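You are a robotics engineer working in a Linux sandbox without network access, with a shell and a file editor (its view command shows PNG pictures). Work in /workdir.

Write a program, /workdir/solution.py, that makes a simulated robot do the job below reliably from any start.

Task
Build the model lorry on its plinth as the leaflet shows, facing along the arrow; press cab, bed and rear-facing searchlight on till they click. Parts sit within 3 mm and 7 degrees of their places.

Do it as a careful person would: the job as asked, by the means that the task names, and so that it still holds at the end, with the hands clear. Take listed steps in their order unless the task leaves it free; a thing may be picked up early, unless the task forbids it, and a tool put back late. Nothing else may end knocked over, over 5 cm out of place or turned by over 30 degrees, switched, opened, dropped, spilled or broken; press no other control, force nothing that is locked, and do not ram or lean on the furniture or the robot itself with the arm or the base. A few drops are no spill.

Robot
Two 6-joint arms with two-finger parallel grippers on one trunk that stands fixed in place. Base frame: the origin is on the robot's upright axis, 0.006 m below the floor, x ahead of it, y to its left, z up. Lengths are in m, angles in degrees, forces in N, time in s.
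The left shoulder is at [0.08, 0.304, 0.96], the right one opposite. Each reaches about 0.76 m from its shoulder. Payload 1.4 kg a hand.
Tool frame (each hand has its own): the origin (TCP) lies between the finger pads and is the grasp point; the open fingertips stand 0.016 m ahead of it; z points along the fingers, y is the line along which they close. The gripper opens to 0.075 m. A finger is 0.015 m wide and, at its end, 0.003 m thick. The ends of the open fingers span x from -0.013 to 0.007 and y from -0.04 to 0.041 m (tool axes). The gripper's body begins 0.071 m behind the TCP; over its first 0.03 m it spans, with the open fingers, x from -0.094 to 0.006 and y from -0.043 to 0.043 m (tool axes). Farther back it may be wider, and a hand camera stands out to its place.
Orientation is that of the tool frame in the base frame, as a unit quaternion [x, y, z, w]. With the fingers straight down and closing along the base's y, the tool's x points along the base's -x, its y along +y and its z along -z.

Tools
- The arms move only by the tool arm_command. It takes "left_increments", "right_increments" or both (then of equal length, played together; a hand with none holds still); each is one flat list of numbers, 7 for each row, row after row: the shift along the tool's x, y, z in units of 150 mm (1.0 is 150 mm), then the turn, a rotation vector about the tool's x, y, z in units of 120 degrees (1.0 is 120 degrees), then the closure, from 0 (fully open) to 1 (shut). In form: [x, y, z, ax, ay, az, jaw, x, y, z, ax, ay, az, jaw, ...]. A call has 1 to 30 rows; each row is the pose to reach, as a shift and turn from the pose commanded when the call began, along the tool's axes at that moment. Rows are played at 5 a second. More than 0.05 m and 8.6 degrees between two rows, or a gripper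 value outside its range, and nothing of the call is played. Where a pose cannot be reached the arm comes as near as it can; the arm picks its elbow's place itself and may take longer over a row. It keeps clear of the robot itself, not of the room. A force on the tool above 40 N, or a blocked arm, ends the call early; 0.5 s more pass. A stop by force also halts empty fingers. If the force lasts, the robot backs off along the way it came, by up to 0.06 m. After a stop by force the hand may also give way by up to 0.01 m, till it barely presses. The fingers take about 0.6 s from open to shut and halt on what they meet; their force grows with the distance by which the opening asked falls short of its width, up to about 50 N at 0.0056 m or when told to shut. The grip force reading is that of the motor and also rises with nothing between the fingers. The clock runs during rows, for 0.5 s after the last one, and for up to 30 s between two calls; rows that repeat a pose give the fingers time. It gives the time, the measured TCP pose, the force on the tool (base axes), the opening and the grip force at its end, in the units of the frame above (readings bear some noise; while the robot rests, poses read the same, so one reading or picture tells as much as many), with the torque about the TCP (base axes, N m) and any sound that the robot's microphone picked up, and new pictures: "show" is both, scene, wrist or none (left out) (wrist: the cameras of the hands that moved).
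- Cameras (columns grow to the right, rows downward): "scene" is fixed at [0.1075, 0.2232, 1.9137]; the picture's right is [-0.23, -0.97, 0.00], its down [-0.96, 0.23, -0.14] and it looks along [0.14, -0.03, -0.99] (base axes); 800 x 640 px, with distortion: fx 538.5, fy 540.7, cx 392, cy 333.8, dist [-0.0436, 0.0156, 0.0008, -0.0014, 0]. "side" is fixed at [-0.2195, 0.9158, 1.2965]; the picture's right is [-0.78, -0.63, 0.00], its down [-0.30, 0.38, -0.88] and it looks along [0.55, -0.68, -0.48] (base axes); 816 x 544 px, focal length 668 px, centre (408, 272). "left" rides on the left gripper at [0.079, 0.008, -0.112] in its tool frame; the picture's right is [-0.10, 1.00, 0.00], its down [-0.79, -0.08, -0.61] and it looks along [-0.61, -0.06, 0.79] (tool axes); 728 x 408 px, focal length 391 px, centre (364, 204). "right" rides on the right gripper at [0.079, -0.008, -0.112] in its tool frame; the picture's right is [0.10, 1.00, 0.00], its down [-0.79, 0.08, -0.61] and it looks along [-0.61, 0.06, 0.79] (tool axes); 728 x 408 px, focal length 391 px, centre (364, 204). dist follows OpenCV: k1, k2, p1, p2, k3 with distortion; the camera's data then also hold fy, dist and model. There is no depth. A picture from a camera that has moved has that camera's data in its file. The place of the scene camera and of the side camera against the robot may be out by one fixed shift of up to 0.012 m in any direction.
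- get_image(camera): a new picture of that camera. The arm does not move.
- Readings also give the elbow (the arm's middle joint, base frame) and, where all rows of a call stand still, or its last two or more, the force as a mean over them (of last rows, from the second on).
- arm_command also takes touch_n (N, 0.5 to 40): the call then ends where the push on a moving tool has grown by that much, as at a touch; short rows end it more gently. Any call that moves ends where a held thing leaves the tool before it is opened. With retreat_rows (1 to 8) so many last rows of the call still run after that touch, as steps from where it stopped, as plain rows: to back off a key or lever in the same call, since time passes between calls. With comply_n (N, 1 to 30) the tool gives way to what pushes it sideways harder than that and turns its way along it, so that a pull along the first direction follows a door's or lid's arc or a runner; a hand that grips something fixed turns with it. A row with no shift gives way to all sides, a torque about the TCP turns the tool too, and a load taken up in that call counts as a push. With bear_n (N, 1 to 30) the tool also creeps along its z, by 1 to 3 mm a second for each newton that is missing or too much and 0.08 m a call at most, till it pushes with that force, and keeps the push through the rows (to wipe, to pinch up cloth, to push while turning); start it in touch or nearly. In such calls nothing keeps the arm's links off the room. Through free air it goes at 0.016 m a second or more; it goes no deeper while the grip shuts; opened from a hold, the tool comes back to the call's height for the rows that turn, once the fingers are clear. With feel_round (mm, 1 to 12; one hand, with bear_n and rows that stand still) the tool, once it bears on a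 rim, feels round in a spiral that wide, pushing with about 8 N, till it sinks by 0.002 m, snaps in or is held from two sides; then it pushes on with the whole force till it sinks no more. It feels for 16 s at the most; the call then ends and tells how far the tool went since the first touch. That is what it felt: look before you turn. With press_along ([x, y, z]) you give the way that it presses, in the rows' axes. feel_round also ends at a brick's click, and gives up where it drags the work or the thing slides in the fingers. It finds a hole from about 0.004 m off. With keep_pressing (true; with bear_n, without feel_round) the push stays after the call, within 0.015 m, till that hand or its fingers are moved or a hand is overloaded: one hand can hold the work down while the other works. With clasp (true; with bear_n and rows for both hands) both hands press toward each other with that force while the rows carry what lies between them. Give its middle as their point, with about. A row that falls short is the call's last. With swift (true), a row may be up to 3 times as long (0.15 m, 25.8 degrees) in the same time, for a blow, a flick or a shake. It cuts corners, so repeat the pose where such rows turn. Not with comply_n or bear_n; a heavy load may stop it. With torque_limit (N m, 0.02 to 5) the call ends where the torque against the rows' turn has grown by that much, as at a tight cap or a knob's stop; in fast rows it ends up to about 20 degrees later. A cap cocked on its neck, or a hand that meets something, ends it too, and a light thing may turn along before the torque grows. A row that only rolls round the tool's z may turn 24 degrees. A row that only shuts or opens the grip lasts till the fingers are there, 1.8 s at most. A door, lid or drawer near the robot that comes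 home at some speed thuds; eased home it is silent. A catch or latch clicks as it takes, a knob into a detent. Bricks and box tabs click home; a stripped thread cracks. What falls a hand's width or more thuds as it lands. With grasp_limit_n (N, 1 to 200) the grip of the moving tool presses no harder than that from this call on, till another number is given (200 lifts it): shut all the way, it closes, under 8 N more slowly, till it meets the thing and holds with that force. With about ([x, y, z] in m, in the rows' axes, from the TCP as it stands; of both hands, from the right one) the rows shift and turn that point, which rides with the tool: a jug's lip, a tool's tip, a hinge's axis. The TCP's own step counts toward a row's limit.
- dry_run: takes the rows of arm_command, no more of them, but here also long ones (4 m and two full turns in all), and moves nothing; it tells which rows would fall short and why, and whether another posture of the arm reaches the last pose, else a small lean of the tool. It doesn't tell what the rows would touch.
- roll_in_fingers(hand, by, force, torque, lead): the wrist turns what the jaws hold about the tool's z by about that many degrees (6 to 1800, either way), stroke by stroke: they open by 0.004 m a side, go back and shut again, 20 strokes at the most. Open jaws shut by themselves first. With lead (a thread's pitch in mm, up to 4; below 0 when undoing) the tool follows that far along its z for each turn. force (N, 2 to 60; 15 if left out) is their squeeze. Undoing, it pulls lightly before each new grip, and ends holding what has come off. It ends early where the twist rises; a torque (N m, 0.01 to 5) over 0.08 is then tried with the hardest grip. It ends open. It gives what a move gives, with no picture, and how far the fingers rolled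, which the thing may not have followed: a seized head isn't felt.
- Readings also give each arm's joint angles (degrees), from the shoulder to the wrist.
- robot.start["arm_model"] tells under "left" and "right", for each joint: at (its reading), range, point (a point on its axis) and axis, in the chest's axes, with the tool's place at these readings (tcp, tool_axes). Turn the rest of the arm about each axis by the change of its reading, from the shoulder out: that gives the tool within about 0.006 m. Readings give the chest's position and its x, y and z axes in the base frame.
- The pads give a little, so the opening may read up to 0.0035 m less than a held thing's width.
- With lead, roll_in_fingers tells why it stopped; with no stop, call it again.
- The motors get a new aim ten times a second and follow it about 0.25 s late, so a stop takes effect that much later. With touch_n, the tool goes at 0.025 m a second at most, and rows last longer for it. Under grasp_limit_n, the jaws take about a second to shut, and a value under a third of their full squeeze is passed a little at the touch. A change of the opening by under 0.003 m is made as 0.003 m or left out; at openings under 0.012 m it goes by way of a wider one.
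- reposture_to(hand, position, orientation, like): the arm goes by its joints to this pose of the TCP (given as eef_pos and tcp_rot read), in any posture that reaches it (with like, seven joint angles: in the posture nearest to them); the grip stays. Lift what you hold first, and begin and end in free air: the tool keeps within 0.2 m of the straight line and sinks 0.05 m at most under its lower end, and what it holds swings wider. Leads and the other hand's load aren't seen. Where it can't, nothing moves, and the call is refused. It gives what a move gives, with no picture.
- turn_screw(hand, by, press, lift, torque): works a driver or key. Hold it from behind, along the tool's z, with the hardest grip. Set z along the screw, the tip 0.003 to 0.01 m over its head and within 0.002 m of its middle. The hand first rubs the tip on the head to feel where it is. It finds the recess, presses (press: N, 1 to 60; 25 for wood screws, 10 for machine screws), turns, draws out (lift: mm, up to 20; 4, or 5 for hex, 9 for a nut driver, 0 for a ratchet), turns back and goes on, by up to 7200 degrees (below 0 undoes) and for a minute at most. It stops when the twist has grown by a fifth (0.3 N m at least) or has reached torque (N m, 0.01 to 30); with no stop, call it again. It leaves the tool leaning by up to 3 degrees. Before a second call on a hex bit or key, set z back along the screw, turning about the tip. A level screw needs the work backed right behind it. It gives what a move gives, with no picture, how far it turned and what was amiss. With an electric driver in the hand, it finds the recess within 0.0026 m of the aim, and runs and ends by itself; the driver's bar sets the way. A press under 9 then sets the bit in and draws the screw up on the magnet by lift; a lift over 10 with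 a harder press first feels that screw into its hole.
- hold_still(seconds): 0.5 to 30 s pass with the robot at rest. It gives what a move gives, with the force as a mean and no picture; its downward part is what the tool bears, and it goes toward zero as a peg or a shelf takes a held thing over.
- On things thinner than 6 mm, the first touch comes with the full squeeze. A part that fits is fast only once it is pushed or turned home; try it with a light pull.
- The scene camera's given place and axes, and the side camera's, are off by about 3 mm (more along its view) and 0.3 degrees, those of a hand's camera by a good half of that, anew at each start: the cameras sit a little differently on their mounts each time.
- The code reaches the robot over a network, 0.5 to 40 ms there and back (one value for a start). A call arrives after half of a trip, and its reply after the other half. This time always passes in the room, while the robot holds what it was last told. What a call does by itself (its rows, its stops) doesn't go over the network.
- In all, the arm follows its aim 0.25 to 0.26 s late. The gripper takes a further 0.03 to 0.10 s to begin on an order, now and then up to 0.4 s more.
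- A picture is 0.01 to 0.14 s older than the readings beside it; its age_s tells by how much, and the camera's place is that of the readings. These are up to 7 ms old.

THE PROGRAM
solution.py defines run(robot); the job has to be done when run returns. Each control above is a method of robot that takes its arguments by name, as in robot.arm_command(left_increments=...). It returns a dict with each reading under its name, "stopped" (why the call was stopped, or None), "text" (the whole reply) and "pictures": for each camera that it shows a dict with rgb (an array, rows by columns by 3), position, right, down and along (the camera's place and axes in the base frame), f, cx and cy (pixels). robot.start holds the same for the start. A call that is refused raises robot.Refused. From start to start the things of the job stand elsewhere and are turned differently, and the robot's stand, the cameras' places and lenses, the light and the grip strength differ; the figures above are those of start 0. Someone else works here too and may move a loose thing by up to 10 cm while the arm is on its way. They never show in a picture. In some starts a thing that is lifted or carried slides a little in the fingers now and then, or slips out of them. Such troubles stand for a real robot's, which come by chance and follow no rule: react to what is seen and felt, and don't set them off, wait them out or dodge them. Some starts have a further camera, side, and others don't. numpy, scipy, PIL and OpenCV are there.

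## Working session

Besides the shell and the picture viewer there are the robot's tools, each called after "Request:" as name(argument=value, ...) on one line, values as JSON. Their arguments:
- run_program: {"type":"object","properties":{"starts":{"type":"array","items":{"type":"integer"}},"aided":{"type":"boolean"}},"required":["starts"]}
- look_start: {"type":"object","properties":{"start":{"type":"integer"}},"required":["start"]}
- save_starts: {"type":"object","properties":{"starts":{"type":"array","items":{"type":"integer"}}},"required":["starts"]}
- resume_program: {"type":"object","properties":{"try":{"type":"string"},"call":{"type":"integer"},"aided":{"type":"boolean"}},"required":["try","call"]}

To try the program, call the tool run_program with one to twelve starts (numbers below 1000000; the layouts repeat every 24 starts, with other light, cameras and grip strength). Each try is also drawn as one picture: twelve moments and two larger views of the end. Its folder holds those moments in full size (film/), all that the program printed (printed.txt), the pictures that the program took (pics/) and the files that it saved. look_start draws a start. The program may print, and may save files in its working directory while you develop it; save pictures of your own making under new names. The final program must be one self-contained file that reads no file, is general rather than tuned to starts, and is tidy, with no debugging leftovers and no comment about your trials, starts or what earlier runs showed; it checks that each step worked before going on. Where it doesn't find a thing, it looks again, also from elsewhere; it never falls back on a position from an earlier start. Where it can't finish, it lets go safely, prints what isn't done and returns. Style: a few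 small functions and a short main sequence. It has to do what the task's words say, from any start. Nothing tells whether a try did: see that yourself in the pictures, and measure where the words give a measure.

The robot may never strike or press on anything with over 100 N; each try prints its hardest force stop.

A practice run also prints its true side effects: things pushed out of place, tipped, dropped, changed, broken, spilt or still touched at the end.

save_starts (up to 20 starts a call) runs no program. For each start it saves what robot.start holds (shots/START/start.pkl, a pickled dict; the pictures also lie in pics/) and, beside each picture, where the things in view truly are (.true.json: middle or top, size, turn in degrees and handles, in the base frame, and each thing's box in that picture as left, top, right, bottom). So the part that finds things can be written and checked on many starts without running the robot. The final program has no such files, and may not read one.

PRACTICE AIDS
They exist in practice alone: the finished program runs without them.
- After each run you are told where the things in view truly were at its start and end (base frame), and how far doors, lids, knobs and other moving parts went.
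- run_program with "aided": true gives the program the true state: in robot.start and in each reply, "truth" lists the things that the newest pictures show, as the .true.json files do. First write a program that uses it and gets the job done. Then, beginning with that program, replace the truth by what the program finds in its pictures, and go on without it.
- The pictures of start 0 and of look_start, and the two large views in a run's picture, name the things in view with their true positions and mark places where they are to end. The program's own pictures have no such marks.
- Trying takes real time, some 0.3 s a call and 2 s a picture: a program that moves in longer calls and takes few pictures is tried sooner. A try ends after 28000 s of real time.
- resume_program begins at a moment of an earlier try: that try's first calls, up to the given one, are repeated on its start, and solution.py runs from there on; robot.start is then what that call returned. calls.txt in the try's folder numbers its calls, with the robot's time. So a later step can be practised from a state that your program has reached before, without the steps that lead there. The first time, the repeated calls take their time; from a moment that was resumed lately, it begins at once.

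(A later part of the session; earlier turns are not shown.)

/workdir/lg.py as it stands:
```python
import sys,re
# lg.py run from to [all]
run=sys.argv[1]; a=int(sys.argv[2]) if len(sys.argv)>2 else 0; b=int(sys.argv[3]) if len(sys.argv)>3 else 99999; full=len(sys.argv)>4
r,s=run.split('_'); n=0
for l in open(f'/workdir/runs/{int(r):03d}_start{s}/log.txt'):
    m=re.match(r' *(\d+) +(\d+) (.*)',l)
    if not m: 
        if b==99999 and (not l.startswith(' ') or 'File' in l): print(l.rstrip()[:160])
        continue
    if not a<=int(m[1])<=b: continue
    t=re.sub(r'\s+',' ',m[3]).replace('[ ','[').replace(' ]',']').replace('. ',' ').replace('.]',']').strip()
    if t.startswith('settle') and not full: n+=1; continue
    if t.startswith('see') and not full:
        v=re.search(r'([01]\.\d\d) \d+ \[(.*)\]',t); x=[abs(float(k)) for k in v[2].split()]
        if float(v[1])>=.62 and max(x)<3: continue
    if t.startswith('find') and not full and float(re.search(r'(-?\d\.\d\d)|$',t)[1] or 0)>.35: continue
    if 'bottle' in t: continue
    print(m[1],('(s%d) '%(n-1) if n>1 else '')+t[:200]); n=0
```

```bash
cd /workdir; python3 lg.py 13_0 300 | cut -c1-130; echo; python3 lg.py 13_1 280 460 | cut -c1-130; echo; python3 lg.py 13_9 120 | cut -c1-110 | head -12; grep -h -e calibrated -e END runs/013*/log.txt | sed 's/  */ /g'
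```

```text
304 (s2) gripped 40.8 42.2 [-1 -0.4 -1 0.1 0.1 0.3]
323 (s12) hover [-0.6 -1.5 12.1 -0.1 0.5 -0.7]
324 sunk [1.6 1.2 5.5 0.9 -0.2 -0.8]
325 bore2 [1.1 0 -2.6 0.1 -0.2 0]
326 LOWERED radiator 0 [1.4 0.2 -2.4 0 -0.4 -0]
331 PLACED radiator [0.1 0.5 -1 0.7 0.3 -0.9]
336 PLAN cab 8.6 [('r', 59, 60)]
345 (s3) gripped 57.6 59 [0.1 1.1 0.6 -0.2 -0.6 -0.2]
349 doubted
349 see r cab 0.58 439 [-0.2 0.8 -2.1 1.5 0.3 0.3]
349 see r chassis 0.60 138 [-0.1 0.1 -0.2 -0.2 0 0.1]
351 see r chassis 0.61 113 [-0.7 0.4 0.1 -0 0.2 0.2]
360 (s8) see r cab 0.55 444 [0 0 0 0 -0 0.1]
360 see r chassis 0.59 116 [0.4 -0.1 -0.5 -0 0 0]
362 (s1) see r cab 0.55 442 [0 0 -0 -0 -0 0]
362 see r chassis 0.59 119 [-0 0 -0 -0 0 0.1]
362 hover [0.7 -0.8 13.5 -0.8 -0.4 0]
363 sunk [-0.4 0.6 5.3 -0.3 -0 -0]
364 bore2 [1.5 0.5 1.2 0.3 -0.1 0.1]
365 see r cab 0.47 448 [0 0 -0.1 0 -0 -0]
365 LOWERED cab 0 [1 -0 1.8 0.3 -0.2 0.3]
366 pressed 12 [1.8 -0.2 1.5 0.3 -0.4 0.4] [2.4, 1.6, 13.5]
367 !! heard: snap
367 pressed 18 [1.3 2 -1 0.7 -0.4 0.6] [-1.0, -2.0, 18.5]
368 pressed 24 [0.8 3.5 -3.9 1 -0.2 0.9] [-1.8, -4.3, 24.1]
369 !! stops so far: 1 / stopped in row 4 (right hand): the arm was blocked; the commanded pose is now the measured one
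369 Traceback (most recent call last):
  File "solution.py", line 1620, in run
  File "solution.py", line 1573, in run
  File "solution.py", line 1551, in mount
  File "solution.py", line 1519, in press
  File "solution.py", line 962, in bear
  File "solution.py", line 906, in play
<run_path>.Trouble: the right arm was stopped: stopped in row 4 (right hand): the arm was blocked; the commanded pose is now the m

369 END cpu 55

283 PLAN radiator 14.3 [('l', 14.8, 0), ('l', 62.2, 0)]
291 (s1) see l radiator 0.00 113 [-0 -0 -0 -0 -0 -0]
291 TROUBLE the radiator is not where it was
297 PLAN radiator 14.3 [('l', 14.8, 0), ('l', 62.2, 0)]
302 see l radiator 0.59 400 [-0.8 -0 0.9 -0.2 0.3 0.2]
305 (s2) see l radiator 0.59 313 [0.1 -0 0.1 -0.1 0.1 0.1]
308 (s1) see l radiator 0.00 80 [-0 0 -0 -0 0 0]
308 TROUBLE the radiator is not where it was
314 PLAN radiator 11.3 [('l', 62.2, 20)]
328 (s5) gripped 60.5 62.2 [0 0 -0.2 -0.1 -0.7 0.3]
332 see l radiator 0.60 399 [0 0.1 0.2 0.2 0.1 -0]
342 (s8) hover [-0.4 -0.7 11.4 0 0.5 0.1]
343 sunk [0.3 1.1 5.3 0.7 0.2 0.1]
344 bore2 [2.6 0.4 -2.1 -0.3 -0.4 0.1]
345 LOWERED radiator 0 [2.9 0.1 -2.2 -0.3 0.2 -0.1]
350 PLACED radiator [-0.1 0.1 -0.8 0.1 0.4 0.2]
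354 PLAN cab 20.7 [('r', 59, 50), ('r', 59, 0)]
363 (s3) gripped 57.5 59 [0.2 -0.7 0.1 -0.1 -0.4 -0.2]
392 (s22) hover [0.6 -2.1 2.1 -0.4 0.5 -0.2]
393 sunk [-1.3 1.9 -0.4 1 1 -0.4]
394 LOWERED cab 0 [-1.3 1.8 -0.4 1 1 -0.4]
403 PLAN cab 4.2 [('r', 59, 1)]
416 (s6) gripped 57.5 59 [0.3 -0.6 -0.4 -0.2 0 -0]
422 doubted
422 see r cab 0.58 466 [0 1.4 -0.9 0.7 -0.5 -0.3]
430 (s8) hover [1 -0.8 12.3 -1.2 -0.4 -0.1]
431 sunk [-0.4 0.7 7.3 -0.7 0 -0.1]
432 bore [-0.2 0.4 7.2 -0.6 0.2 0]
433 see r cab 0.59 461 [0.1 0.1 0.1 0.2 -0 -0]
433 LOWERED cab 0 [-0.1 0.5 7.4 -0.6 0.1 0]
438 (s3) hover [0.4 -0.4 11.4 0.4 0.1 -0.1]
439 sunk [-0.2 0.3 7.7 0.8 0.5 -0.1]
440 bore [0.2 -0.1 7.7 0.7 0.6 -0]
441 see r cab 0.60 459 [0 0.2 0.1 0.2 -0 -0]
441 LOWERED cab 1 [0.2 -0.2 7.8 0.7 0.4 -0.1]
443 see r cab 0.61 461 [0 -0 -0.1 -0.1 -0 -0]
453 (s9) see r cab 0.61 465 [0 0 -0 -0 -0 -0]
453 hover [0.1 -1 12.4 -0.2 -0.6 0.6]
454 sunk [-0.8 -0.1 7.8 0.2 -0.2 0.6]
455 bore [-1.8 -0.9 7.8 0.2 0.1 0.8]
456 see r cab 0.56 460 [0 0 0 0 0 0]
456 LOWERED cab 2 [-1.7 -0.6 7.8 0.2 0.1 0.9]
460 (s2) hover [0.2 -0.6 12.6 -0.1 -0.4 0.1]

120 PLAN axle 10.8 [('l', 12, 30)]
130 (s4) see l axle 0.52 592 [0.1 -1.9 -0 -0.1 0 -0.1]
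133 (s1) gripped 11.2 12 [-0.9 -0.5 0.1 0.1 1.1 -0.1]
139 see l plinth 0.56 414 [0.5 -1.2 1.1 0.1 0.2 -0.1]
141 (s1) see l plinth 0.53 514 [-0.4 -0.2 -0.2 0 -0 -0.1]
141 hover [-0.8 -1.4 6.3 -0.2 0.3 0.1]
142 sunk [-0.2 0 0.5 0.2 0.1 0.1]
143 see l axle 0.60 435 [-0.1 0 0.1 0 -0.3 0]
143 see l plinth 0.57 682 [0.1 -0.5 0.2 0 -0 -0]
143 LOWERED axle 0 [0.1 0.2 0.4 -0 0 0.2]
148 see l plinth 0.41 407 [0.7 1.5 -0.6 0.2 -0 0]
148 see l axle 0.73 491 [3.4 3.8 -1.7 -0.5 -0.2 0.3]
 16 72 calibrated left [-0.2 0.2 0.5 2.2 -1.1 -0.4] [ 8.8 -0.1 -5.5 -0.2 -1.5 -0.2] 748.08 [416.3 202.1 761. ]
 31 98 calibrated right [-0. 0.5 -1. 3.5 0.2 1.7] [ 9.2 0.6 -4.3 -0.1 -1. -0. ] 747.9 [414.9 203.2 760.8]
 369 561 END cpu 55
 17 70 calibrated left [-0.1 0.2 0.1 -4. 0.1 -1. ] [-12.3 3.1 5. -0.3 -0.3 -0.2] 742.12 [411.9 -13.6 754.9]
 32 101 calibrated right [-0.2 0.4 0.2 -0.6 -1.6 -1.1] [-0.5 0.1 3.3 -0.2 -0.7 -0.3] 739.52 [411.2 -13.5 752.3]
 618 906 END cpu 83
 16 72 calibrated left [-0.2 0.9 0.6 2.1 -1.5 -4.5] [ 8.8 0.9 0.2 -0.1 -1.6 -0.2] 744.19 [511.5 31.5 756.1]
 31 101 calibrated right [-0.7 0.2 0.5 -1.8 -3.3 -0. ] [-5.7 -5.7 3.4 0. -1. 0.2] 741.76 [513.3 32.9 753.7]
 738 1041 END cpu 83
 17 66 calibrated left [ 2.3 -0. -0. -3.7 2.7 -4.3] [-13.6 4.9 1.3 0. -1. -1.3] 740.92 [523.3 -18.7 753.7]
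 31 94 calibrated right [ 0. 0. -0. -1.9 0.2 -1.8] [-7.4 2. 1.6 0. -0.7 0. ] 738.56 [522.6 -19.1 751.3]
 154 260 END cpu 33
```

```bash
cd /workdir && python3 lg.py 13_2 280 690 | cut -c1-120 | grep -v -e sunk -e bore | head -70
```

```text
283 (s1) gripped 60.7 62.2 [-0.6 0.4 0.8 -0 0.7 -0.4]
295 (s6) hover [-0.1 -1.4 12.5 0.1 -0.2 -0.6]
298 see l radiator 0.59 649 [-0 -0.1 -0.1 -0 0 -0]
298 LOWERED radiator 0 [-0.5 0.5 -0.3 1.3 -0.5 -0.7]
303 PLACED radiator [-0.7 0.4 -0.6 0.8 0.5 -1]
309 PLAN cab 44.1 [('r', 59, 40), ('r', 59, 40), ('r', 59, 50), ('l', 59, 30)]
323 (s6) gripped 57.3 59 [-0 0.3 -0.3 -0.5 0.2 0.8]
338 (s9) hover [0.9 -0.6 2.3 -0.6 -0.1 -1.1]
340 LOWERED cab 0 [-0.5 0 -1.2 -0.3 0.5 -1.1]
349 see r cab 0.61 773 [0.2 0.3 -0.4 0.1 0.2 0.2]
349 PLAN cab 25.4 [('r', 59, 50), ('l', 59, 30)]
363 (s7) gripped 57.3 59 [-0.7 0 0.5 -0.1 -0.3 0.1]
367 doubted
367 see r cab 0.69 946 [3.8 4.5 -8.8 3.4 -2.5 0.1]
381 (s12) hover [-1.1 -1.2 3.5 -0.2 -0 -0.2]
383 LOWERED cab 0 [-1.8 -1.9 0.5 -0.4 0 -0.2]
392 PLAN cab 7.9 [('l', 59, 60)]
403 (s5) gripped 57.3 59 [-0.3 0.4 -0.6 0.1 -0.2 -0.1]
409 see l chassis 0.33 285 [0.3 -0.2 -0.1 0.2 0.3 -0]
417 (s7) see l chassis 0.36 290 [0.4 -0.9 0.1 0 0.1 -0]
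417 hover [-0 -0.8 12.1 -0.1 -0.3 -0.7]
421 see l cab 0.36 218 [0 -0 -0 0.1 -0.1 0.1]
421 see l chassis 0.32 329 [0.4 -0.2 -1 0.2 0.3 0]
421 LOWERED cab 0 [-0.5 -0.3 1 -0.2 0.2 0.4]
422 pressed 12 [-0.8 -0.4 -0.3 -0.2 0.3 0.3] [-0.2, -0.4, 9.9]
423 pressed 18 [-0.8 -0 -1.3 -0 0.3 0.3] [-0.3, -0.9, 17.9]
424 !! heard: snap
424 pressed 24 [-0.3 2 -4.8 0.7 0.2 0.3] [-1.0, 0.0, 24.2]
425 pressed 29 [-0.2 3.4 -10.1 1.3 0.1 0.2] [-1.1, 0.1, 28.8]
426 pressed 33 [-0.5 3.4 -10.7 1.3 0.1 0.2] [-1.5, 0.2, 33.5]
432 PLACED cab [0.5 1.1 0.4 0.2 -0.3 -1.8]
438 PLAN bed 8.4 [('r', 24, 10)]
450 (s5) gripped 23.3 24 [-0 1 0 0.1 0 -0.1]
455 doubted
457 doubted
457 see r chassis 0.54 56 [1.9 0.3 -2.2 0 -0.1 0.2]
472 (s14) doubted
472 see r chassis 0.64 69 [-3.6 -1.6 2.1 -0 0 0.1]
489 (s16) see r chassis 0.59 64 [-0.1 -1.3 -0.1 0.1 -0 -0]
491 (s2) hover [0.6 -1.6 13.9 0 0 -0]
494 see r chassis 0.61 62 [-0.6 -0.5 -0.1 0 -0.1 0.1]
494 LOWERED bed 0 [1.1 0 7.2 1 0.2 -0.1]
496 see r chassis 0.60 62 [-0.3 -1.2 -0.1 0.1 -0 0.1]
501 (s4) see r chassis 0.55 63 [0 -1.5 0 0.1 -0 0]
504 (s2) see r chassis 0.52 63 [0.2 -0.9 0 0.1 0 0]
510 (s5) see r chassis 0.50 62 [0.6 -1.6 0.2 0.1 0.1 -0]
511 (s1) hover [0.2 -0.9 12.4 0.4 0.4 -0]
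514 see r chassis 0.54 63 [0.4 -0 0.1 0 0 0.1]
514 LOWERED bed 1 [1.3 0.9 7.5 1.1 0.1 0]
516 doubted
519 (s2) doubted
519 see r chassis 0.57 64 [0.9 -2.6 -0.6 0.1 -0 -0.1]
538 (s18) see r chassis 0.51 68 [-1 -2.5 -0.1 0.1 0 0]
545 (s6) see r chassis 0.18 67 [-0.5 -0.4 -0.1 0 0.1 0]
545 hover [-0.1 -1.8 13.9 0.4 -0.1 -0]
548 see r chassis 0.49 66 [-0.5 -1.2 -0.2 0 0.1 0.2]
548 LOWERED bed 2 [0.5 -0.7 6.7 1.5 -0.4 0]
550 see r chassis 0.53 56 [-0.1 0.5 -0 -0 -0 -0]
559 (s8) doubted
559 see r chassis 0.50 61 [0.8 -2.2 2 0.1 0.1 0.1]
563 (s3) see r chassis 0.06 60 [-0.1 -0.3 0.1 0 -0 0]
563 hover [-0.7 -0.4 11.3 -0.3 -0.1 0.1]
567 see r chassis 0.50 62 [-0.3 -2.4 -0.1 0.2 -0 0.1]
567 LOWERED bed 3 [-1.6 2.4 4.3 0.5 -0.2 0.1]
568 pressed 12 [-1.1 3 4.1 0.6 -0.3 0] [4.4, 1.6, 13.6]
569 pressed 18 [-1.4 3.9 3.8 0.6 -0.3 0.1] [-4.2, -1.7, 15.8]
570 pressed 24 [-1.9 5.9 2.3 0.9 -0.3 0.1] [0.3, 0.7, 22.8]
571 pressed 29 [-2.3 7.4 -2.3 1.2 -0.3 0.1] [-0.2, 0.8, 28.1]
572 pressed 33 [-2.5 7.7 -2.6 1.2 -0.2 0.1] [3.4, 1.5, 31.6]
578 see r chassis 0.13 57 [-0.9 -0 -0.2 -0 0.1 0]
```

```bash
cd /workdir && wc -l src/*.py && cat build.py ed.py
```

```text
  207 src/a_geo.py
  153 src/b_parts.py
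  272 src/c_vision.py
   83 src/d_frames.py
  259 src/e_arm.py
   87 src/f_bench.py
  234 src/g_plan.py
   71 src/h_look.py
  201 src/i_work.py
    8 src/z_main.py
 1575 total
import glob,sys,re
# build.py [experiment.py | final]
src=''.join(open(f).read() for f in sorted(glob.glob('/workdir/src/[a-z]_*.py')))
arg=sys.argv[1] if len(sys.argv)>1 else ''
if arg=='final': src=re.sub(r'^ *trace\(.*\n','',src,flags=re.M).rstrip()+'\n'
else: src+='\n\n'+(open(arg).read() if arg else '')+'\n\n'+open('/workdir/tracer.py').read()
compile(src,'s','exec'); open('/workdir/solution.py','w').write(src); print(src.count('\n'),'lines')
def sub(f,*pairs):
    f='/workdir/src/'+f if not f.startswith('/') else f
    import glob; f=glob.glob(f+'*')[0]; s=open(f).read()
    for a,b in zip(pairs[::2],pairs[1::2]):
        if isinstance(a,tuple):
            i=s.index(a[0]); j=s.index(a[1],i+1) if a[1] else len(s); s=s[:i]+b+s[j:]
        else:
            assert a in s,a; s=s.replace(a,b)
    open(f,'w').write(s)
```

```bash
cd /workdir && cat src/a_geo.py src/b_parts.py
```

```text
"""Builds the model lorry on its plinth, part by part in the leaflet's order.

Lengths are in mm and poses are 4x4 matrices. Things are found by fitting their shapes to the
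pictures. The lorry's frame lies on the middle of the plinth's top, x along the arrow, z up.
"""
import functools
import itertools

import cv2
import numpy as np
from scipy.linalg import block_diag
from scipy.ndimage import distance_transform_edt
from scipy.spatial import ConvexHull
from scipy.spatial.transform import Rotation

norm = np.linalg.norm
X, Y, Z = np.eye(3)
SAME = np.eye(4)


# ---------------------------------------------------------------- poses

def pose(rotation=np.eye(3), place=(0, 0, 0)):
    T = np.eye(4)
    T[:3, :3], T[:3, 3] = rotation, place
    return T


def shift(x=0.0, y=0.0, z=0.0):
    return pose(place=(x, y, z))


def rot(vector):
    return cv2.Rodrigues(np.asarray(vector, float))[0]


def turn(axis, degrees):
    return pose(rot(np.radians(degrees) * np.asarray(axis)))


def inv(T):
    return pose(T[:3, :3].T, -T[:3, :3].T @ T[:3, 3])


def apply(T, points):
    return np.asarray(points) @ T[:3, :3].T + T[:3, 3]


def rotvec(R):
    v = np.array([R[2, 1] - R[1, 2], R[0, 2] - R[2, 0], R[1, 0] - R[0, 1]]) / 2
    cos = (R[0, 0] + R[1, 1] + R[2, 2] - 1) / 2
    if cos < -0.99:
        return Rotation.from_matrix(R[:3, :3]).as_rotvec()
    return v * np.arctan2(norm(v), cos) / max(norm(v), 1e-12)


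def nudged(T, step):
    """T shifted by step[:3] and turned about its own origin by step[3:], both in the outer axes."""
    return pose(rot(step[3:]) @ T[:3, :3], T[:3, 3] + step[:3])


def between(A, B):
    """The step that nudges A to B."""
    return np.r_[B[:3, 3] - A[:3, 3], rotvec(B[:3, :3] @ A[:3, :3].T)]


def apart(A, B):
    step = between(A, B)
    return norm(step[:3]), np.degrees(norm(step[3:]))


def lever(arm):
    """Maps a step about one point to the same motion about a point that lies `arm` farther on."""
    M = np.eye(6)
    M[:3, 3:] = np.cross(np.eye(3), arm).T
    return M


def spread(mm, degrees):
    """Covariance of a step with these standard deviations."""
    return np.diag(np.r_[np.ones(3) * mm, np.ones(3) * np.radians(degrees)] ** 2)


def lying(mm, degrees):
    """Uncertainty of a thing that lies on something level."""
    return spread((mm, mm, 0.5), (1, 1, degrees))


# ---------------------------------------------------------------- shapes

class Solid:
    """A convex piece of one colour."""

    def __init__(self, points, colour):
        hull = ConvexHull(np.asarray(points, float))
        self.planes, face = np.unique(hull.equations.round(4), axis=0, return_inverse=True)
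        self.points, self.colour = hull.points[hull.vertices], np.array(colour, float)
        self.half = np.ptp(self.points, axis=0) / 2
        self.centre = self.points.min(0) + self.half
        self.radius = norm(self.points - self.centre, axis=1).max()
        face = face.ravel()
        i, k = np.nonzero(face[:, None] < face[hull.neighbors])
        self.edges = hull.points[np.c_[hull.simplices[i, (k + 1) % 3], hull.simplices[i, (k + 2) % 3]]]
        self.sides = self.planes[np.c_[face[i], face[hull.neighbors[i, k]]]]

    def box_distance(self, points):
        out = np.abs(points - self.centre) - self.half
        return norm(np.maximum(out, 0), axis=-1) + np.minimum(out.max(-1), 0)

    def distance(self, points):
        gaps = self.box_distance(points)
        near = gaps < 8
        gaps[near] = np.maximum(gaps[near], (points[near] @ self.planes[:, :3].T + self.planes[:, 3]).max(1))
        return gaps


class Shape:
    def __init__(self, solids):
        self.solids = solids
        self.edges = np.concatenate([s.edges for s in solids])
        self.sides = np.concatenate([s.sides for s in solids])
        self.hull = Solid(np.concatenate([s.points for s in solids]), (0, 0, 0))

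    def distance(self, points, within):
        """How far points are from the shape at least; it is looked at more closely `within` that distance."""
        gaps = self.hull.box_distance(points)
        near = gaps < within
        if near.any():
            gaps[near] = np.min([solid.distance(points[near]) for solid in self.solids], 0)
        return gaps

    def skin(self, spacing):
        """Points that cover the surface."""
        points = []
        for solid in self.solids:
            for a, b, c in solid.points[ConvexHull(solid.points).simplices]:
                n = int(max(norm(b - a), norm(c - a), norm(c - b)) / spacing) + 1
                points += [a + ((b - a) * i + (c - a) * k) / n for i in range(n + 1) for k in range(n + 1 - i)]
        points = np.array(points)
        points, kept = points[np.argsort(-norm(points - self.hull.centre, axis=1))], []
        while len(points):
            kept.append(points[0])
            points = points[norm(points - points[0], axis=1) > 0.8 * spacing]
        return np.array(kept)


def box(x, y, z, colour, T=SAME):
    return Solid(apply(T, list(itertools.product(x, y, z))), colour)


def both(half, middle=0.0):
    return middle - half, middle + half


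def tenon(x, y, z, bevel, colour):
    top = itertools.product((x[0] + bevel, x[1] - bevel), (y[0] + bevel, y[1] - bevel), z[1:])
    return Solid([*itertools.product(x, y, (z[0], z[1] - bevel)), *top], colour)


def rounded(x, y, z, radius, colour):
    ball = np.array([v for v in itertools.product((-1, -0.58, 0, 0.58, 1), repeat=3) if max(np.abs(v)) == 1
                     and (0 in v or min(np.abs(v)) == 1)])
    cores = np.array(list(itertools.product(*[(a + radius, b - radius) for a, b in (x, y, z)])))
    return Solid((cores[:, None] + radius * ball / norm(ball, axis=1)[:, None]).reshape(-1, 3), colour)


def lathe(profile, colour, T=SAME, facets=20):
    """A body of revolution about z; the profile lists (radius, height)."""
    angles = np.arange(facets) * 2 * np.pi / facets
    return Solid(apply(T, [(r * np.cos(a), r * np.sin(a), z) for r, z in profile for a in angles]), colour)


def prism(outline, z, colour, T=SAME):
    return Solid(apply(T, [(x, y, h) for x, y in outline for h in z]), colour)


def cast(bodies, eye, rays):
    """Distance, shaded colour and body number of what each unit ray meets among (shape, pose) bodies."""
    depth, which = np.full(len(rays), np.inf), np.full(len(rays), -1)
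    colour = np.tile(TABLE, (len(rays), 1))

    def towards(solid, origin, dirs):
        gap = solid.centre - origin
        reach = gap @ gap - solid.radius ** 2
        return np.nonzero(dirs @ gap > (np.sqrt(reach) if reach > 0 else -np.inf))[0]

    for number, (shape, T) in enumerate(bodies):
        origin, dirs = apply(inv(T), eye), rays @ T[:3, :3]
        near = towards(shape.hull, origin, dirs)
        dirs = dirs[near].astype(np.float32)
        for solid in shape.solids if len(near) else ():
            some = towards(solid, origin, dirs)
            height = (solid.planes[:, :3] @ origin + solid.planes[:, 3]).astype(np.float32)
            front = height > 0
            if not len(some) or not front.any():
                continue
            scaled = (solid.planes[:, :3] / -np.where(height == 0, -1e-6, height)[:, None]).astype(np.float32)
            nearness = scaled[front] @ dirs[some].T
            enter, leave = nearness.min(0), (scaled[~front] @ dirs[some].T).max(0)
            hit = (enter > leave) & (enter > 1 / depth[near[some]])
            index = near[some[hit]]
            up = (solid.planes[front, :3] @ T[2, :3])[nearness[:, hit].argmin(0)]
            depth[index], which[index] = 1 / enter[hit], number
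            colour[index] = solid.colour * (0.68 + 0.32 * up)[:, None]
    return depth, colour, which


# ---------------------------------------------------------------- the things

TABLE = np.array([0.92, 0.92, 0.92])
GREEN, WOOD, BLACK, IRON = (0.42, 0.56, 0.35), (1.08, 0.9, 0.68), (0.24, 0.24, 0.24), (0.33, 0.33, 0.32)
FELT, BROWN, OAK, GREY = (0.76, 0.72, 0.65), (0.6, 0.4, 0.33), (0.82, 0.6, 0.4), (0.68, 0.72, 0.72)
WHITE, CREAM, BRASS, GLASS = (1.2, 1.2, 1.2), (1.15, 1.13, 0.98), (0.9, 0.7, 0.35), (0.95, 1.08, 1.2)
RED, BLUE, SHADE = (0.9, 0.3, 0.28), (0.33, 0.52, 1.0), (0.15, 0.25, 0.12)
AXLES = (78, -38, -86)
PLINTH_TOP = 12.5
WIDEST = 75.0
HALF_TURN = (SAME, turn(Z, 180))
LEAFLET_INK = """12232222222232122320 11111211122111221012 10021101221002110012 25675133711787103711
                 14311244423645214565 11112221122211134443 21113210131101221123 11411117111342111511
                 11466236543762153421 22464355555554255531 21132311131133111111 12541113112799268772
                 26651136415975269782 46672355521211111111"""


class Kind:
    """A shape, the sides it can lie on, the poses that look the same, and the ways to grip it."""

    def __init__(self, name, solids, ups=(Z,), twins=(SAME,), grips=()):
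        self.name, self.shape, self.twins = name, Shape(solids), np.array(twins)
        self.rests = [self.resting(np.array(up) / norm(up)) for up in ups]
        self.grips = grips

    def resting(self, up):
        axis = np.cross(up, Z) if abs(up[2]) < 1 else X
        T = turn(axis / norm(axis), np.degrees(np.arccos(up[2])))
        x, y, _ = apply(T, self.shape.hull.centre)
        return shift(-x, -y, -apply(T, self.shape.hull.points)[:, 2].min()) @ T


class Grip:
    def __init__(self, tool, width, cost):
        self.tool, self.width, self.cost, self.opening = tool, width, cost, min(width + 13, WIDEST)


def pinches(point, axis, width, depth, cost=0.0, leans=range(-180, 180, 10)):
    """Grips that close along the axis, with the fingertips `depth` beyond the point."""
    inward = X if axis[2] else -Z
    square = pose(np.c_[np.cross(axis, inward), axis, inward])
    return [Grip(shift(*point) @ turn(axis, lean) @ square @ side @ shift(1, 0, depth - 16), width, cost)
            for lean in leans for side in HALF_TURN]


def plinth():
    solids = [rounded(both(139.7), both(67.7), (-PLINTH_TOP, -0.2), 3.9, BROWN), box(both(134), both(62), (-0.2, 0), FELT),
              box((-5, 24.8), both(4.1, 44), (0, 0.1), WHITE), prism([(24.8, 33.8), (24.8, 54.2), (45.2, 44)], (0, 0.1), WHITE)]
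    for x, s in itertools.product(AXLES, (1, -1)):
        solids += [box(both(16.7, x), (s * 50.1, s * 53.9), (0, 3.1), WOOD)]
        solids += [box((x + k * 12.9, x + k * 16.7), (s * 35.1, s * 50.1), (0, 3.1), WOOD) for k in (1, -1)]
    return Kind("plinth", solids)


def axle():
    solids = [lathe([(6, -27), (6, 27)], IRON, turn(X, 90))]
    for T in (turn(X, 90), turn(X, -90)):
        solids += [lathe([(9.5, 27), (9.5, 35)], IRON, T), lathe([(12, 34.9), (12, 35)], GREEN, T),
                   lathe([(18.5, 35), (21, 37.6), (21, 46.4), (18.5, 49)], BLACK, T)]
    twins = [side @ turn(Y, a) for side in HALF_TURN for a in range(0, 360, 10)]
    return Kind("axle", solids, (Z, Y), twins, pinches((0, 0, 0), X, 12, 12, leans=range(-50, 51, 10))[::2])


def chassis():
    solids = [box((-111.6, 119), both(24.9), (-12.7, 0), IRON), box((119, 124.3), both(39.9), (-11.6, -5.1), IRON)]
    solids += [tenon(both(long, x), both(wide), (0, 8.5), 1.5, WOOD)
               for x, long, wide in ((-58, 30.1, 8), (28.35, 8, 14), (76, 12, 7), (107.6, 2.5, 11))]
    wing = [(12.2, -7.7), (48.5, -7.7), (61.3, 4.2), (78.6, 9.3), (97, 5.1), (106.6, -5.9)]
    for s in (1, -1):
        solids += [Solid([(x, s * y, z - d) for x, z in ends for y in (25, 50.1) for d in (0, 1.5)], GREEN)
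                   for ends in zip(wing, wing[1:])]
        solids += [box((x + k * 6.4, x + k * 13.6), (s * 14.7, s * 25.7), (-25, -12.7), BLACK) for x in AXLES for k in (1, -1)]
    grips = pinches((-2, 0, -6.3), Y, 50, 7) + pinches((3, 0, -5.5), Y, 50, 4, 1) + pinches((28.35, 0, 4), X, 16, 1.5, 5)
    return Kind("chassis", solids, (Z, -Z), grips=grips)


def bonnet():
    solids = [rounded(both(23.5), both(19.95), (0, 35.7), 5.2, GREEN), box(both(22), both(0.8), (35.7, 36.1), IRON),
              box(both(12.2), both(7.2), (-0.1, 0), SHADE)]
    solids += [box(both(0.8, 5 * k), (s * 19.95, s * 20.15), (11.4, 25.6), BLACK) for k in range(-3, 4) for s in (1, -1)]
    grips = pinches((0, 0, 23), Y, 40, 7) + pinches((0, 0, 23), X, 47, 7) + pinches((0, 0, 17.9), Z, 36, 8, 1)
    return Kind("bonnet", solids, (Z, X, Y, -Z), HALF_TURN, grips)


def radiator():
    solids = [rounded(both(7.1), both(21.1), (0, 40), 3.2, GREEN), lathe([(2.6, 40), (2.6, 42.7)], BRASS, facets=12),
              box((7.1, 7.4), both(15), (5.3, 33.8), (0.5, 0.5, 0.5))]
    for T in (shift(0, y, 25.8) @ turn(Y, 90) for y in both(26)):
        solids += [lathe([(5.1, 1.3), (5.1, 9.8)], BLACK, T, 12), lathe([(4.9, 9.8), (4.9, 10.3)], CREAM, T, 12)]
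    grips = pinches((-1, 0, 35.5), Y, 42.2, 3.5) + pinches((5, 0, 25.8), Y, 62.2, 9, 1) + pinches((0, 0, 26), X, 14.8, 8)
    return Kind("radiator", solids, (Z, X, (-1, 0, 0.15), -Z), grips=grips)


def cab():
    solids = [rounded(both(23), both(29), (0, 62.2), 3.1, GREEN), rounded((-24.1, 27), both(29.5), (61.2, 66), 2.2, IRON),
              box(both(8.2), both(14.2), (-0.1, 0), SHADE)]
    for s in (1, -1):
        solids += [box((-10.2, 16.7), (s * 29, s * 29.2), (37.9, 57.3), GLASS), box((23, 23.2), (s * 2, s * 24), (40, 57), GLASS)]
        solids += [prism([(0, 10.5), (-2.9, 0), (2.9, 0)], both(0.2), RED, shift(3, s * 29, 20) @ turn(X, 90) @ turn(Z, a))
                   for a in range(0, 360, 72)]
    grips = pinches((0, 0, 36), Y, 59, 10) + pinches((-8, 0, 44), Y, 59, 7, 1) + pinches((1.5, 0, 56), X, 51.2, 8, 2)
    grips += pinches((-13, 0, 33), Z, 66.2, 7, 3)
    return Kind("cab", solids, ((-1, 0, 0.07), Z, X, Y, -Y, -Z), grips=grips)


def bed():
    solids = [box(both(59.5), both(47.2), (7.5, 16.7), WOOD), box((53.85, 59.5), both(47.2), (16.7, 50), GREEN),
              box(both(38), both(16), (0, 7.5), BLACK), box(both(11.9, 23.5), both(11.9), (16.7, 32.1), GREEN),
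              tenon(both(5, 23.5), both(5), (32.1, 40.6), 1.2, WOOD), lathe([(4, 16.7), (4, 33), (2.8, 35)], WOOD, shift(-18.7), 12)]
    posts = [(x, y) for x in ((45.8, 53.85), (-51, -40.6)) for y in ((34.4, 37.05), (43.4, 47))]
    posts += [((-59.5, -48.5), (34.4, 47)), ((-59.5, -57.2), (26.4, 34.4)), ((-51, -48.5), (26.4, 34.4))]
    solids += [box(x, s * np.array(y), (16.7, 32.4), BLACK) for x, y in posts for s in (1, -1)]
    grips = pinches((23.5, 0, 27), Y, 24, 7) + pinches((23.5, 0, 27), X, 24, 7) + pinches((0, 0, 4), Y, 32, 2, 2)
    return Kind("bed", solids, (Z, (0.16, 0, -1)), grips=grips)


def spare():
    solids = [lathe([(19.4, -7), (21, -4), (21, 4), (19.4, 7)], BLACK), lathe([(12, -7.1), (12, 7.1)], GREEN),
              lathe([(4.7, -7.2), (4.7, 7.2)], (0.1, 0.12, 0.1), facets=12)]
    twins = [turn(Z, a) @ turn(X, b) for a in range(0, 360, 15) for b in (0, 180)]
    return Kind("spare wheel", solids, (Z, X), twins, pinches((0, 0, 0), Y, 42, 3, leans=range(-60, 61, 10))[::2])


def board(name, length):
    grips = pinches((0, 0, 6), Y, 5, 6, leans=range(-60, 61, 10))[::2] + pinches((0, 0, 0), Z, 28, 1, 1)
    grips += pinches((0, 0, 9), X, length, 4, 3, range(-60, 61, 10))[::2] if length < WIDEST else []
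    return Kind(name, [box(both(length / 2), both(2.5), both(14), GREEN)], (Y, Z), [*HALF_TURN, turn(X, 180), turn(Y, 180)], grips)


def searchlight():
    drum = shift(0.5, 0, 38) @ turn(Y, -51)
    solids = [rounded(both(12), both(12), (0, 12.2), 1.7, GREY), box(both(4.6), both(21), (12.4, 16), GREY),
              lathe([(15, -16), (17, -13), (17, 14.6)], GREY, drum), lathe([(17, 14.6), (17, 14.7)], BRASS, drum),
              lathe([(15, 14.6), (15, 14.9)], CREAM, drum), box(both(5.2), both(5.2), (-0.1, 0), IRON)]
    solids += [box(both(4.6), (s * 17.8, s * 21), (16, 43), GREY) for s in (1, -1)]
    grips = pinches((0, 0, 29), Y, 42, 10) + pinches((0, 0, 6), X, 24, 4, 2)
    return Kind("searchlight", solids, ((-1, 0, 0.13), Z, (1, 0, 0.4), (0, 1, 0.2), (0, -1, 0.2)), grips=grips)


def block():
    ribs = [box(both(30), (y + s * 3.45, y + s * 10.8), (8, 17.3), OAK) for y in (-36, 0, 36) for s in (1, -1)]
    return Kind("slotted block", [box(both(30), both(50), (0, 8), OAK)] + ribs)


def leaflet():
    return Kind("leaflet", [box((0, 300), both(210), (-3, 0), WHITE)], ((0.885, 0, 0.466),))


def bottle():
    return Kind("paint bottle", [lathe([(28, 0), (28, 100), (15, 120)], BLUE), lathe([(28.2, 25), (28.2, 80)], (1, 1.05, 1.2)),
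                                 lathe([(16, 120), (16, 142)], WHITE)])
```

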